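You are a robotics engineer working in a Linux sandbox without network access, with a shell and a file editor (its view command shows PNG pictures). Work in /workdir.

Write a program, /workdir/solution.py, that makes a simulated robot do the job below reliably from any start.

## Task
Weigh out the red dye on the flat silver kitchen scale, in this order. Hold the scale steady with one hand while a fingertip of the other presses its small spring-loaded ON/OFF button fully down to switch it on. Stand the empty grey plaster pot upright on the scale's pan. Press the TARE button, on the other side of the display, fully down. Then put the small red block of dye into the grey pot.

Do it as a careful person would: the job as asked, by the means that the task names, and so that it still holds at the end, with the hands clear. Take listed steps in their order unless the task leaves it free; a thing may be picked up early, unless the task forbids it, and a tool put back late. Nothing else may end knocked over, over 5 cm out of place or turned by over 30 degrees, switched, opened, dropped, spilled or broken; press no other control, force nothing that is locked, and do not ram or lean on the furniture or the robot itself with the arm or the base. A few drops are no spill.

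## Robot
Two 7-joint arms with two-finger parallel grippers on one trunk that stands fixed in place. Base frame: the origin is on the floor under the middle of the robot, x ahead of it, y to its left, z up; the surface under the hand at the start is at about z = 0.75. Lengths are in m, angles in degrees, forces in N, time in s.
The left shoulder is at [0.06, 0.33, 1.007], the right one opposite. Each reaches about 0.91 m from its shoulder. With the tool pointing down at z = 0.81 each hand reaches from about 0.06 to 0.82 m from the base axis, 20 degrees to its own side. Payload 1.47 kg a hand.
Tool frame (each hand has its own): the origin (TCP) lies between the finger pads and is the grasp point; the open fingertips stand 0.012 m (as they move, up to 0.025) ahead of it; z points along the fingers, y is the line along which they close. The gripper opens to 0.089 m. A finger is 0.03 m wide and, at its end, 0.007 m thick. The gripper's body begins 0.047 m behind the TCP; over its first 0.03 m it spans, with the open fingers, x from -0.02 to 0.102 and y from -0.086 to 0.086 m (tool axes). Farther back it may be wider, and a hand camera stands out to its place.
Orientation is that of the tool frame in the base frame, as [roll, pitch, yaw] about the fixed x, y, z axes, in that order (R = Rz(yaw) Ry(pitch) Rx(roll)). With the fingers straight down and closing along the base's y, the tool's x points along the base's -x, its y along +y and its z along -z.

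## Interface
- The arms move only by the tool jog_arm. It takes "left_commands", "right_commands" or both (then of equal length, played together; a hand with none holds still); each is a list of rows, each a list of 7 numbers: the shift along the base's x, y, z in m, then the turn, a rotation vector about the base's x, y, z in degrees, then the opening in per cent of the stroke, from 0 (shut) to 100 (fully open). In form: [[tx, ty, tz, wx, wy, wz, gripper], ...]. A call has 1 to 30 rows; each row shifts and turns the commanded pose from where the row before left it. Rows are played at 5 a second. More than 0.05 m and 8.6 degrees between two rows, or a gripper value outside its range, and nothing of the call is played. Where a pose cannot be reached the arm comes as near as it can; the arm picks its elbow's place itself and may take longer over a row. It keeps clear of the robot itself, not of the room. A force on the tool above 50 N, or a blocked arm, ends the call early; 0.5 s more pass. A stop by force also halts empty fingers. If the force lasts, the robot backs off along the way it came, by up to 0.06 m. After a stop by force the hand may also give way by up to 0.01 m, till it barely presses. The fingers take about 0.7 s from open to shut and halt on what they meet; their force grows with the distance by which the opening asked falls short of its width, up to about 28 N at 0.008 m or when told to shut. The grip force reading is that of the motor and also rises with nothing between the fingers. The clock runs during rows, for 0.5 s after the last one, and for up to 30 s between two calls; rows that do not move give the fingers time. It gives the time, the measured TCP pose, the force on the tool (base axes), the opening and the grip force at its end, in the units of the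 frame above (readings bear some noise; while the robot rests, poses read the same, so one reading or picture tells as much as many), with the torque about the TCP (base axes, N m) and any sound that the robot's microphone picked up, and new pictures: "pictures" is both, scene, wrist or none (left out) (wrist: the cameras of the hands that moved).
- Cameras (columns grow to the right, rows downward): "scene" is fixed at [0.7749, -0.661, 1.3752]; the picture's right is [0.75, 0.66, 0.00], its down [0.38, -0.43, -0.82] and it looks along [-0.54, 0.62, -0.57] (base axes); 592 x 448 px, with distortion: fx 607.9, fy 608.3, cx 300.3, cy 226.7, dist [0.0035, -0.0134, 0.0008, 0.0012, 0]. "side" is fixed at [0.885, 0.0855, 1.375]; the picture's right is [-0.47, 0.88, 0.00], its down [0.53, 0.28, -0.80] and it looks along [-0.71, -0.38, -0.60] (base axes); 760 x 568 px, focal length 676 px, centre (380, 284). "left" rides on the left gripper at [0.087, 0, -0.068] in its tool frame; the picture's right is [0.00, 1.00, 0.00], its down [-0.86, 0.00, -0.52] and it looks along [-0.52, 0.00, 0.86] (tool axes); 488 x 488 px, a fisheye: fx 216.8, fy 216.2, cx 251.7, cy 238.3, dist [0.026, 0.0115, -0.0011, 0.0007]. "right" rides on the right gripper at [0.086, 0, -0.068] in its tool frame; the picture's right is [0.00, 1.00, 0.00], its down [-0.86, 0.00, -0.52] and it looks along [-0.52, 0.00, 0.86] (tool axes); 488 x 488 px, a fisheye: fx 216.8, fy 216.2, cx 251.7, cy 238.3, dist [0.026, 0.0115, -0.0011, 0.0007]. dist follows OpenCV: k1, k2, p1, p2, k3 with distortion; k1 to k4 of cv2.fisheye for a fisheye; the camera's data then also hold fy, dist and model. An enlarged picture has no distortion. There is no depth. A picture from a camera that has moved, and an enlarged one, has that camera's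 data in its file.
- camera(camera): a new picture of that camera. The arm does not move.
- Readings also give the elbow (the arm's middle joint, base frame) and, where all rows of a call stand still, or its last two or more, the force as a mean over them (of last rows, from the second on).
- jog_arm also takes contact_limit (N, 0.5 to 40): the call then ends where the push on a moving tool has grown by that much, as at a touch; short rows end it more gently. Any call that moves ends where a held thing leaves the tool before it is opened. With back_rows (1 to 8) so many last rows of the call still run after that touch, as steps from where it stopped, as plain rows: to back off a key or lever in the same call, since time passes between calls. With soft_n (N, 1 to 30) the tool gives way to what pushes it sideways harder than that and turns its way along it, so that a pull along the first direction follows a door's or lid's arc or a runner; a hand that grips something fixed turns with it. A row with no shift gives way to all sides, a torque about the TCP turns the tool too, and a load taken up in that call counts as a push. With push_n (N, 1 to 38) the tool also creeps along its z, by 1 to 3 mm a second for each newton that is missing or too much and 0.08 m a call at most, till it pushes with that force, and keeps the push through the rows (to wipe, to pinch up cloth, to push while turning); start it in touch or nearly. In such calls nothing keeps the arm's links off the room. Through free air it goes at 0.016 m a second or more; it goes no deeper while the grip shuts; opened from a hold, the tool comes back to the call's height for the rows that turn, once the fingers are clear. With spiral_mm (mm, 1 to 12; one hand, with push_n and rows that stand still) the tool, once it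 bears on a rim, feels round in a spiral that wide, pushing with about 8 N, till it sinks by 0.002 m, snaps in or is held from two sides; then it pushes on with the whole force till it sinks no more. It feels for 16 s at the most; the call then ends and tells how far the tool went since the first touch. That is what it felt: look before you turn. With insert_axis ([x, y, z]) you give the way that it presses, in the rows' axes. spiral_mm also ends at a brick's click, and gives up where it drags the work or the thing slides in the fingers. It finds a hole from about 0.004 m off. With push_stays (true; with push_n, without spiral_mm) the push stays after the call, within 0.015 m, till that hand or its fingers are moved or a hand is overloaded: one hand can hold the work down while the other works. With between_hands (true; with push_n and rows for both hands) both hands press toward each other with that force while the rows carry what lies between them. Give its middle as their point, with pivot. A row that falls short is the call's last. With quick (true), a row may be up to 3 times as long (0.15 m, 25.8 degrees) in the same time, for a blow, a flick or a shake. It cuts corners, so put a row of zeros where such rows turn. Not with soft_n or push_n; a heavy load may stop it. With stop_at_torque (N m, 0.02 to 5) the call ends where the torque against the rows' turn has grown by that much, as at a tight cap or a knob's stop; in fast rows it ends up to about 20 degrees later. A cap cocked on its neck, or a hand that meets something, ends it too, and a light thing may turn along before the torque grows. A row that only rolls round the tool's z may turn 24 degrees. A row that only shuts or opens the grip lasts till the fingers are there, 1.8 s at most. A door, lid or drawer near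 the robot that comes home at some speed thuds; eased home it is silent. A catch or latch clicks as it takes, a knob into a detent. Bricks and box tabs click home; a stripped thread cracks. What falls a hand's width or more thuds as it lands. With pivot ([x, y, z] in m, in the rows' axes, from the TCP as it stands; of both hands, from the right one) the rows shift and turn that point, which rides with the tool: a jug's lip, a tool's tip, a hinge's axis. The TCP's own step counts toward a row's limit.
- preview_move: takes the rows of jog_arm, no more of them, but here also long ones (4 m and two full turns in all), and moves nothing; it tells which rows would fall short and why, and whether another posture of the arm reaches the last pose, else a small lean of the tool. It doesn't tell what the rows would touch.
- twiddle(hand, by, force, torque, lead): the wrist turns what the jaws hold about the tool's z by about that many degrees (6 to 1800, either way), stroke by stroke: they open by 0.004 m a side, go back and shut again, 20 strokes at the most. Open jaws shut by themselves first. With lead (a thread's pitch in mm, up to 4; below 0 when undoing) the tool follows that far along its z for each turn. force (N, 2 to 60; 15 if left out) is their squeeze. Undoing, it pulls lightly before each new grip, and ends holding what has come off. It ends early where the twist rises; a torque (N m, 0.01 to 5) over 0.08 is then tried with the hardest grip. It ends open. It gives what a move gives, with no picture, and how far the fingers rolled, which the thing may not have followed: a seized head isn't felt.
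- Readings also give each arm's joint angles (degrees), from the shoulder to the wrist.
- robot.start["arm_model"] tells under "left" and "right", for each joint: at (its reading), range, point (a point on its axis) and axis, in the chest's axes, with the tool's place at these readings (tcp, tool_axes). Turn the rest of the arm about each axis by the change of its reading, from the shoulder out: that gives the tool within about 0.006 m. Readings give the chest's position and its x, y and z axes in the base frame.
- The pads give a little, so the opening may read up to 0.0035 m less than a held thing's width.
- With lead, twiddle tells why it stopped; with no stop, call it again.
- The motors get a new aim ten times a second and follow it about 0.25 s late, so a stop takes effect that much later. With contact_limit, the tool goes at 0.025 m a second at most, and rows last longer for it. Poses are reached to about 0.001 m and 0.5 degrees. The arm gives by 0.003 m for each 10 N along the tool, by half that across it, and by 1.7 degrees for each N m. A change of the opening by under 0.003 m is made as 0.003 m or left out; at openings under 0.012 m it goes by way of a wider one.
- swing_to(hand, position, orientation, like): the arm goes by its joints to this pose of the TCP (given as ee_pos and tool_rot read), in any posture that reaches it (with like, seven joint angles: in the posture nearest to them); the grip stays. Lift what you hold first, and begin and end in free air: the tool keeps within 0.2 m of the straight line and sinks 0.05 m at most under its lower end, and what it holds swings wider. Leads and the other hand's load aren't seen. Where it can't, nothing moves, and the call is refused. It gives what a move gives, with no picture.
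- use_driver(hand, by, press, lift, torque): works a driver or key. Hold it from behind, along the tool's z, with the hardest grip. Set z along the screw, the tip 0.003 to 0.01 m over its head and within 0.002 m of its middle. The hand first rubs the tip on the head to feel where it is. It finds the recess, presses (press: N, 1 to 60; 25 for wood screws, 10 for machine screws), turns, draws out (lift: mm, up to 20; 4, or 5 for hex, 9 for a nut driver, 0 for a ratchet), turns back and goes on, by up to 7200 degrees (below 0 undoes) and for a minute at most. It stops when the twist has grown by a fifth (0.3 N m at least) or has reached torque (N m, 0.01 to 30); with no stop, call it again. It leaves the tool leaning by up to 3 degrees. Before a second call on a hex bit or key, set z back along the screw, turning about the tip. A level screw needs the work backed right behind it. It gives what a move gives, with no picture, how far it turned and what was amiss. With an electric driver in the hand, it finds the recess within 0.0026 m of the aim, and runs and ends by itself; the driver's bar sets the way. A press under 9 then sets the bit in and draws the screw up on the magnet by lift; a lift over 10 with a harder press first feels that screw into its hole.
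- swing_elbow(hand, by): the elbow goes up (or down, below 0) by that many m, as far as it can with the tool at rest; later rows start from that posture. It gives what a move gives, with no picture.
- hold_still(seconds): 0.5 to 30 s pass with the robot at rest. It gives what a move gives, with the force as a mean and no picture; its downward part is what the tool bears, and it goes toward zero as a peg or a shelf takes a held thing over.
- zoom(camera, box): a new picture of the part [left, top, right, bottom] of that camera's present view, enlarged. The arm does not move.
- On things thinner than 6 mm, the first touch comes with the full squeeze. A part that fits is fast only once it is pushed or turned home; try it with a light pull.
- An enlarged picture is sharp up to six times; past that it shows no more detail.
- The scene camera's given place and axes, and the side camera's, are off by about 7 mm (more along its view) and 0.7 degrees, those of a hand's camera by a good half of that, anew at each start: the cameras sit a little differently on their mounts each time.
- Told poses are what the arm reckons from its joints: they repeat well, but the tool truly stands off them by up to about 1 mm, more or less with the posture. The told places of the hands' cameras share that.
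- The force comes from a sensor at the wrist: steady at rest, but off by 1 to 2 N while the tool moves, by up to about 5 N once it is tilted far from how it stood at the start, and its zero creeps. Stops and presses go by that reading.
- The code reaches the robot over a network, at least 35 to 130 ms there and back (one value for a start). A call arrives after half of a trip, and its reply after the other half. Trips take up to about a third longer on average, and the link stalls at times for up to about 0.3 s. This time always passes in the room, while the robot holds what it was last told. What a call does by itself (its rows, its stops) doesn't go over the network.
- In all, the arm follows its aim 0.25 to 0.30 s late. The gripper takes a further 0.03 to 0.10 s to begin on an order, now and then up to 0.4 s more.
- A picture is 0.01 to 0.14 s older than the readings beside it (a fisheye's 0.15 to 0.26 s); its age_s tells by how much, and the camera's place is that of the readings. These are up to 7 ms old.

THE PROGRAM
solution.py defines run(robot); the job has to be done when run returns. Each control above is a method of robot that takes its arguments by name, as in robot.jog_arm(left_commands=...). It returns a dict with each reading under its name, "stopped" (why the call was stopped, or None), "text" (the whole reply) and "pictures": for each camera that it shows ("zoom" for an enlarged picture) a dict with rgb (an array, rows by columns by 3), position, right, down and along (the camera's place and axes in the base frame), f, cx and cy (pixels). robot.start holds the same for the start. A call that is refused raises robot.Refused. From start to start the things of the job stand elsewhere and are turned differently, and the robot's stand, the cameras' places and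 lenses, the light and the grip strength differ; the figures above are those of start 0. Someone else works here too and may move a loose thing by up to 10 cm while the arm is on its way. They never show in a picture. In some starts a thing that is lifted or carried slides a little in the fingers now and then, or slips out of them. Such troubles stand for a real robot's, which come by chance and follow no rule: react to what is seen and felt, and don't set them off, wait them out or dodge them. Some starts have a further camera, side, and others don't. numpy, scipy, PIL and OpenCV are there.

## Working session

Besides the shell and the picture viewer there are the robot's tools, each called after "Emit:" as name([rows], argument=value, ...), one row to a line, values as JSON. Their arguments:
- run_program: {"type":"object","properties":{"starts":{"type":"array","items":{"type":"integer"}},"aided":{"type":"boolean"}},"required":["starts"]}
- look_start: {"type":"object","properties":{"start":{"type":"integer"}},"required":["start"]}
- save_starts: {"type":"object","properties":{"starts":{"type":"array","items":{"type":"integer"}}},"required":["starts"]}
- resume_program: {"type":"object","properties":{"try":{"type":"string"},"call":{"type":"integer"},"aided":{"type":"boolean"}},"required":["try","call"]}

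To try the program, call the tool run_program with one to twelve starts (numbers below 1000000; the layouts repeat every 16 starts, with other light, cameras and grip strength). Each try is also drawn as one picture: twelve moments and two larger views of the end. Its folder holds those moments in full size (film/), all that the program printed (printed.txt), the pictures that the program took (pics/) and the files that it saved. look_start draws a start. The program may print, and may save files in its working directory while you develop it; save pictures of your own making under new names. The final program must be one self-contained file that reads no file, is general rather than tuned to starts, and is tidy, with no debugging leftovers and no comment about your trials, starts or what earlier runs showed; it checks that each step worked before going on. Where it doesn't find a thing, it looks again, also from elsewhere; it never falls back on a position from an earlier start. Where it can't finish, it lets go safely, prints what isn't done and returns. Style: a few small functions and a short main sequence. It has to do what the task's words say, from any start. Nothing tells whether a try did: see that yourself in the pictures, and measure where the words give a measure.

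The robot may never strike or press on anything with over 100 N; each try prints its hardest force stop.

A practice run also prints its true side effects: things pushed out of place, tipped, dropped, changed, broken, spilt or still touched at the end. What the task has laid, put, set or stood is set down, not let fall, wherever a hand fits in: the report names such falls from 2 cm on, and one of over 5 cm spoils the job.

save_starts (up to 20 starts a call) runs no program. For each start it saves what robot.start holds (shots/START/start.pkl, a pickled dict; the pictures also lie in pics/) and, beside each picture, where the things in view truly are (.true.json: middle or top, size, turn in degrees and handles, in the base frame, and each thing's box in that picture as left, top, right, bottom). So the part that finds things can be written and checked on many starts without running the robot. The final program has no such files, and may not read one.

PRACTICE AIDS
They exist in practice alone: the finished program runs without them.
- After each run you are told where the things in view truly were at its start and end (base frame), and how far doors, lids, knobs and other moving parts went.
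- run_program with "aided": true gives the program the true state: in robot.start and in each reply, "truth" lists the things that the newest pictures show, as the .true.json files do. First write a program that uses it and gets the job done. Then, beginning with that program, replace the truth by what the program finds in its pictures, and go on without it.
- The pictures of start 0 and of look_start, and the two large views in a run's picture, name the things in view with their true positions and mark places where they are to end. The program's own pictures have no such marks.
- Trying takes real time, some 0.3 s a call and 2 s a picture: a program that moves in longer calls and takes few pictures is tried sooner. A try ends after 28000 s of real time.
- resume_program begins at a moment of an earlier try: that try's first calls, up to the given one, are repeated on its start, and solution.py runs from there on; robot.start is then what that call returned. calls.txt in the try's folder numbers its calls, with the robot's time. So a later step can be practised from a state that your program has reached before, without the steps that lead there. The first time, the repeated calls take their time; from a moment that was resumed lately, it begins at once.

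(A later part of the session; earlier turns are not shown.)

View /workdir/dev/b.png

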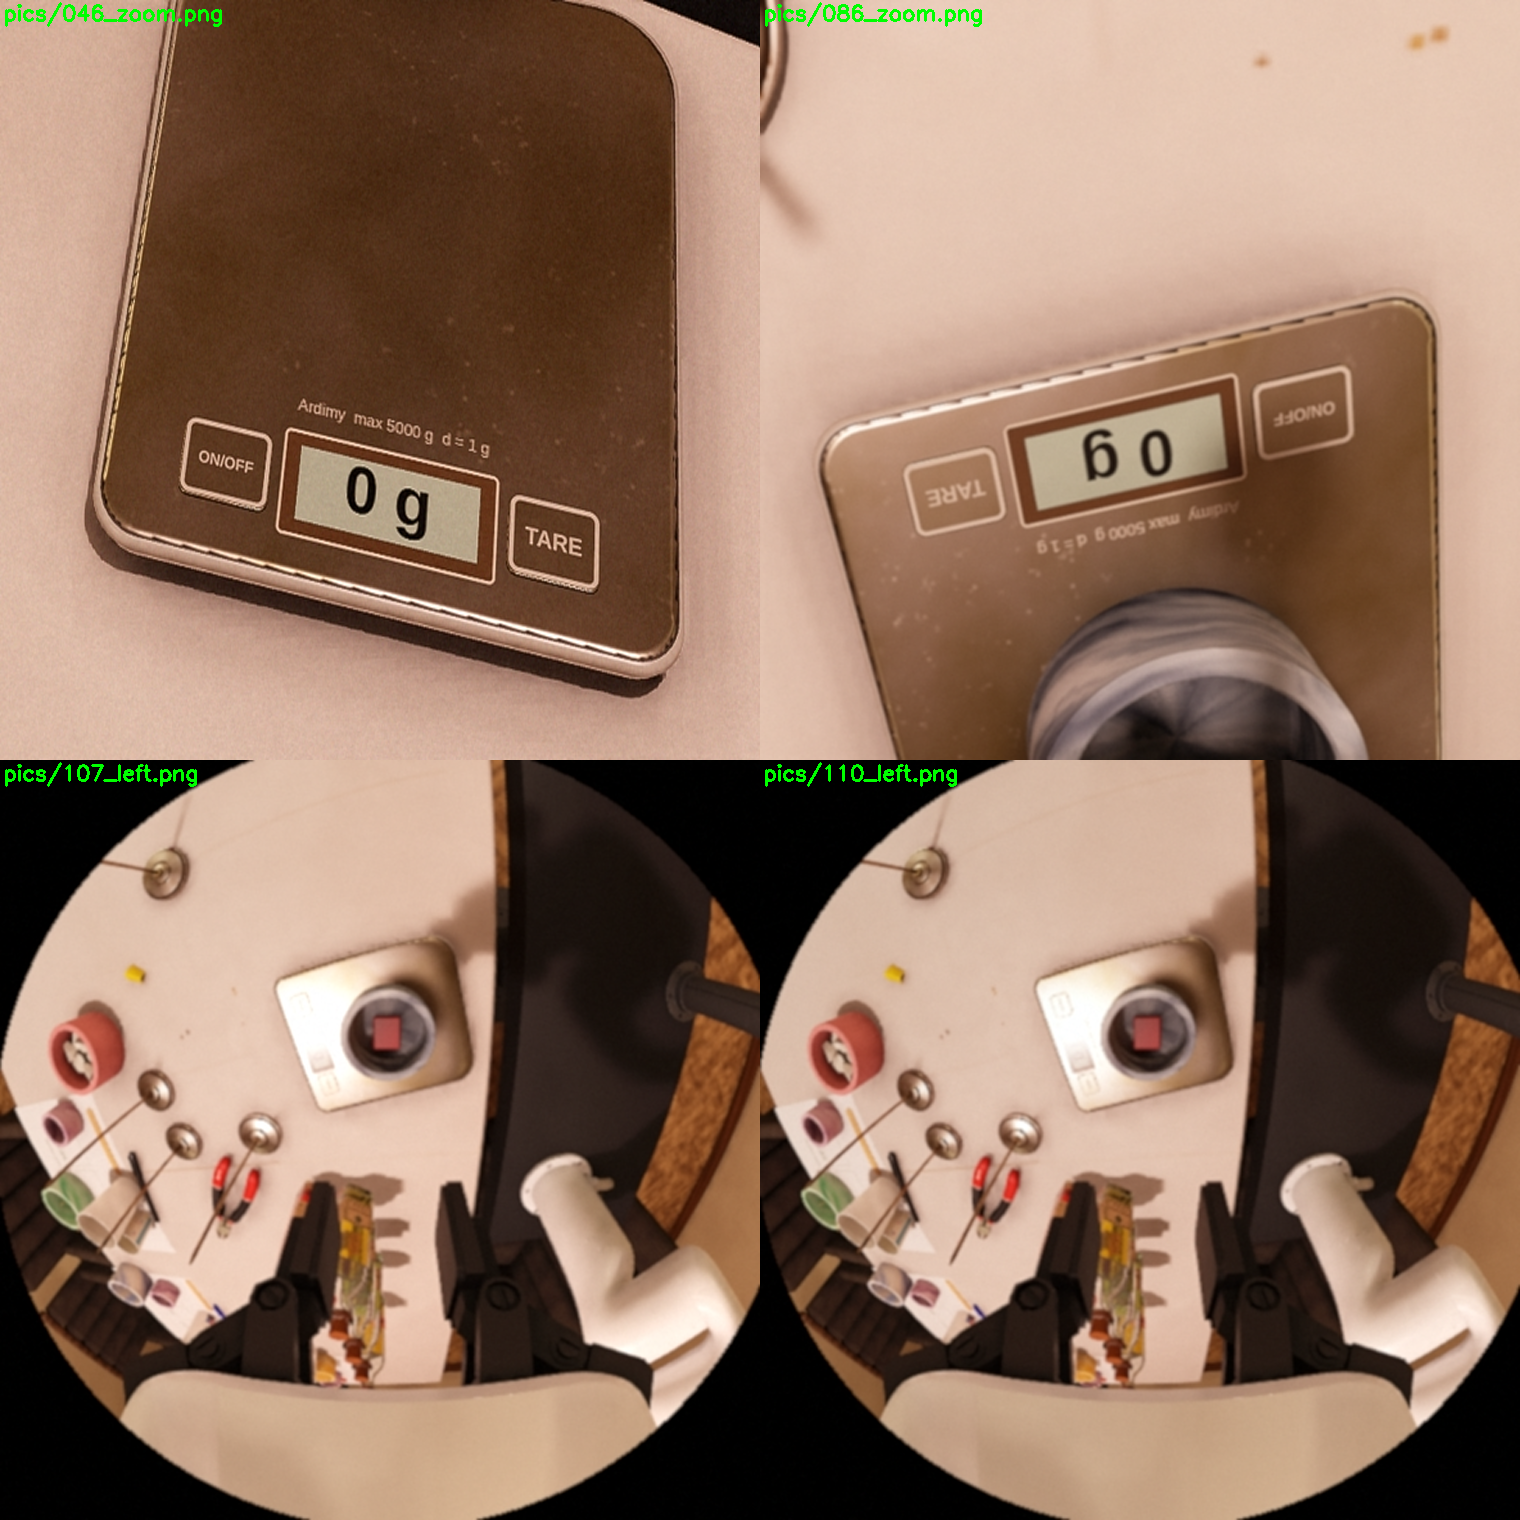

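View /workdir/runs/017_start12220/film.png

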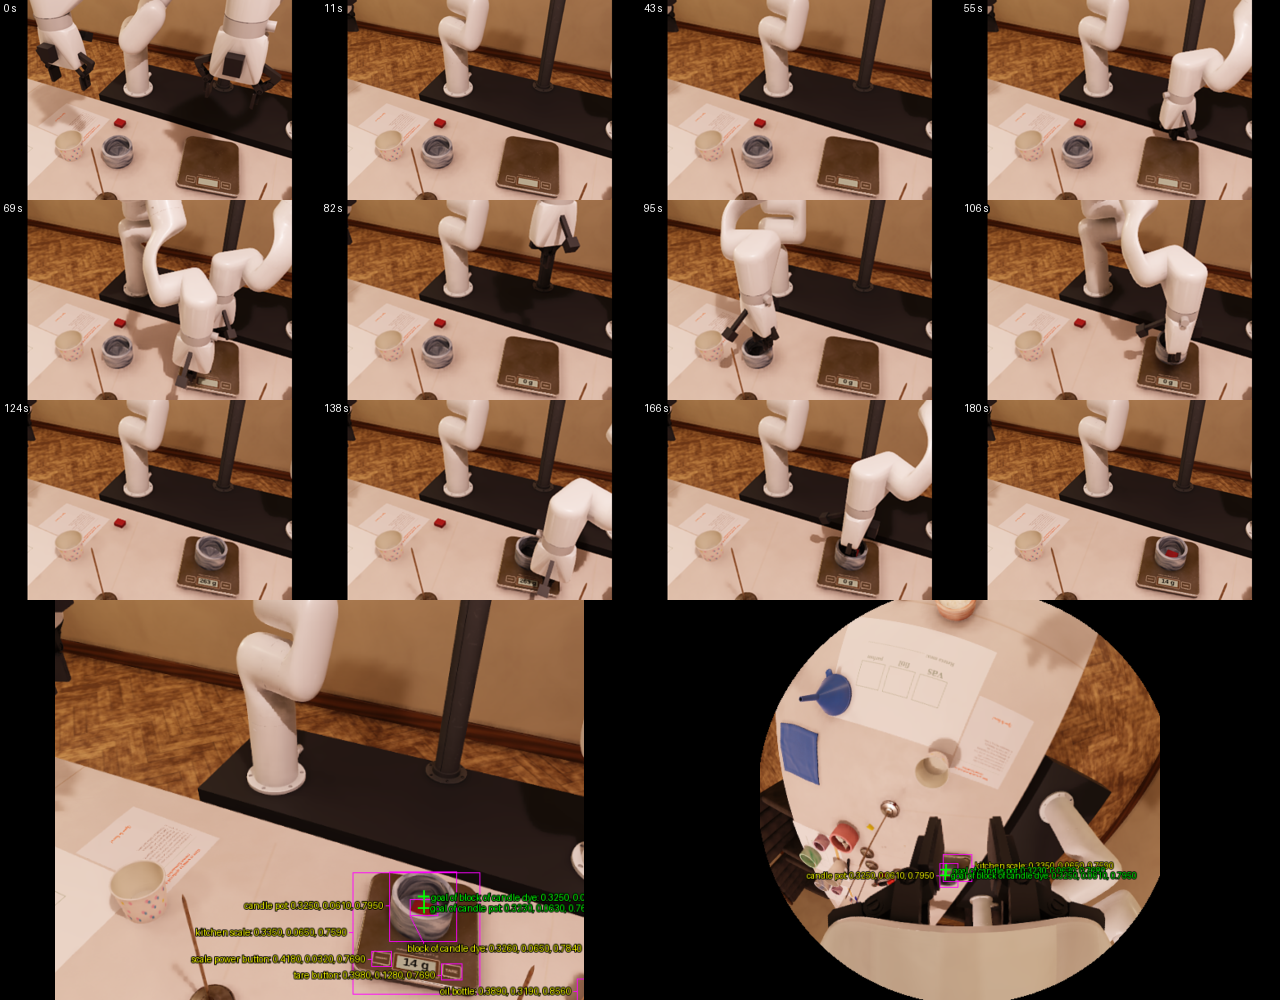

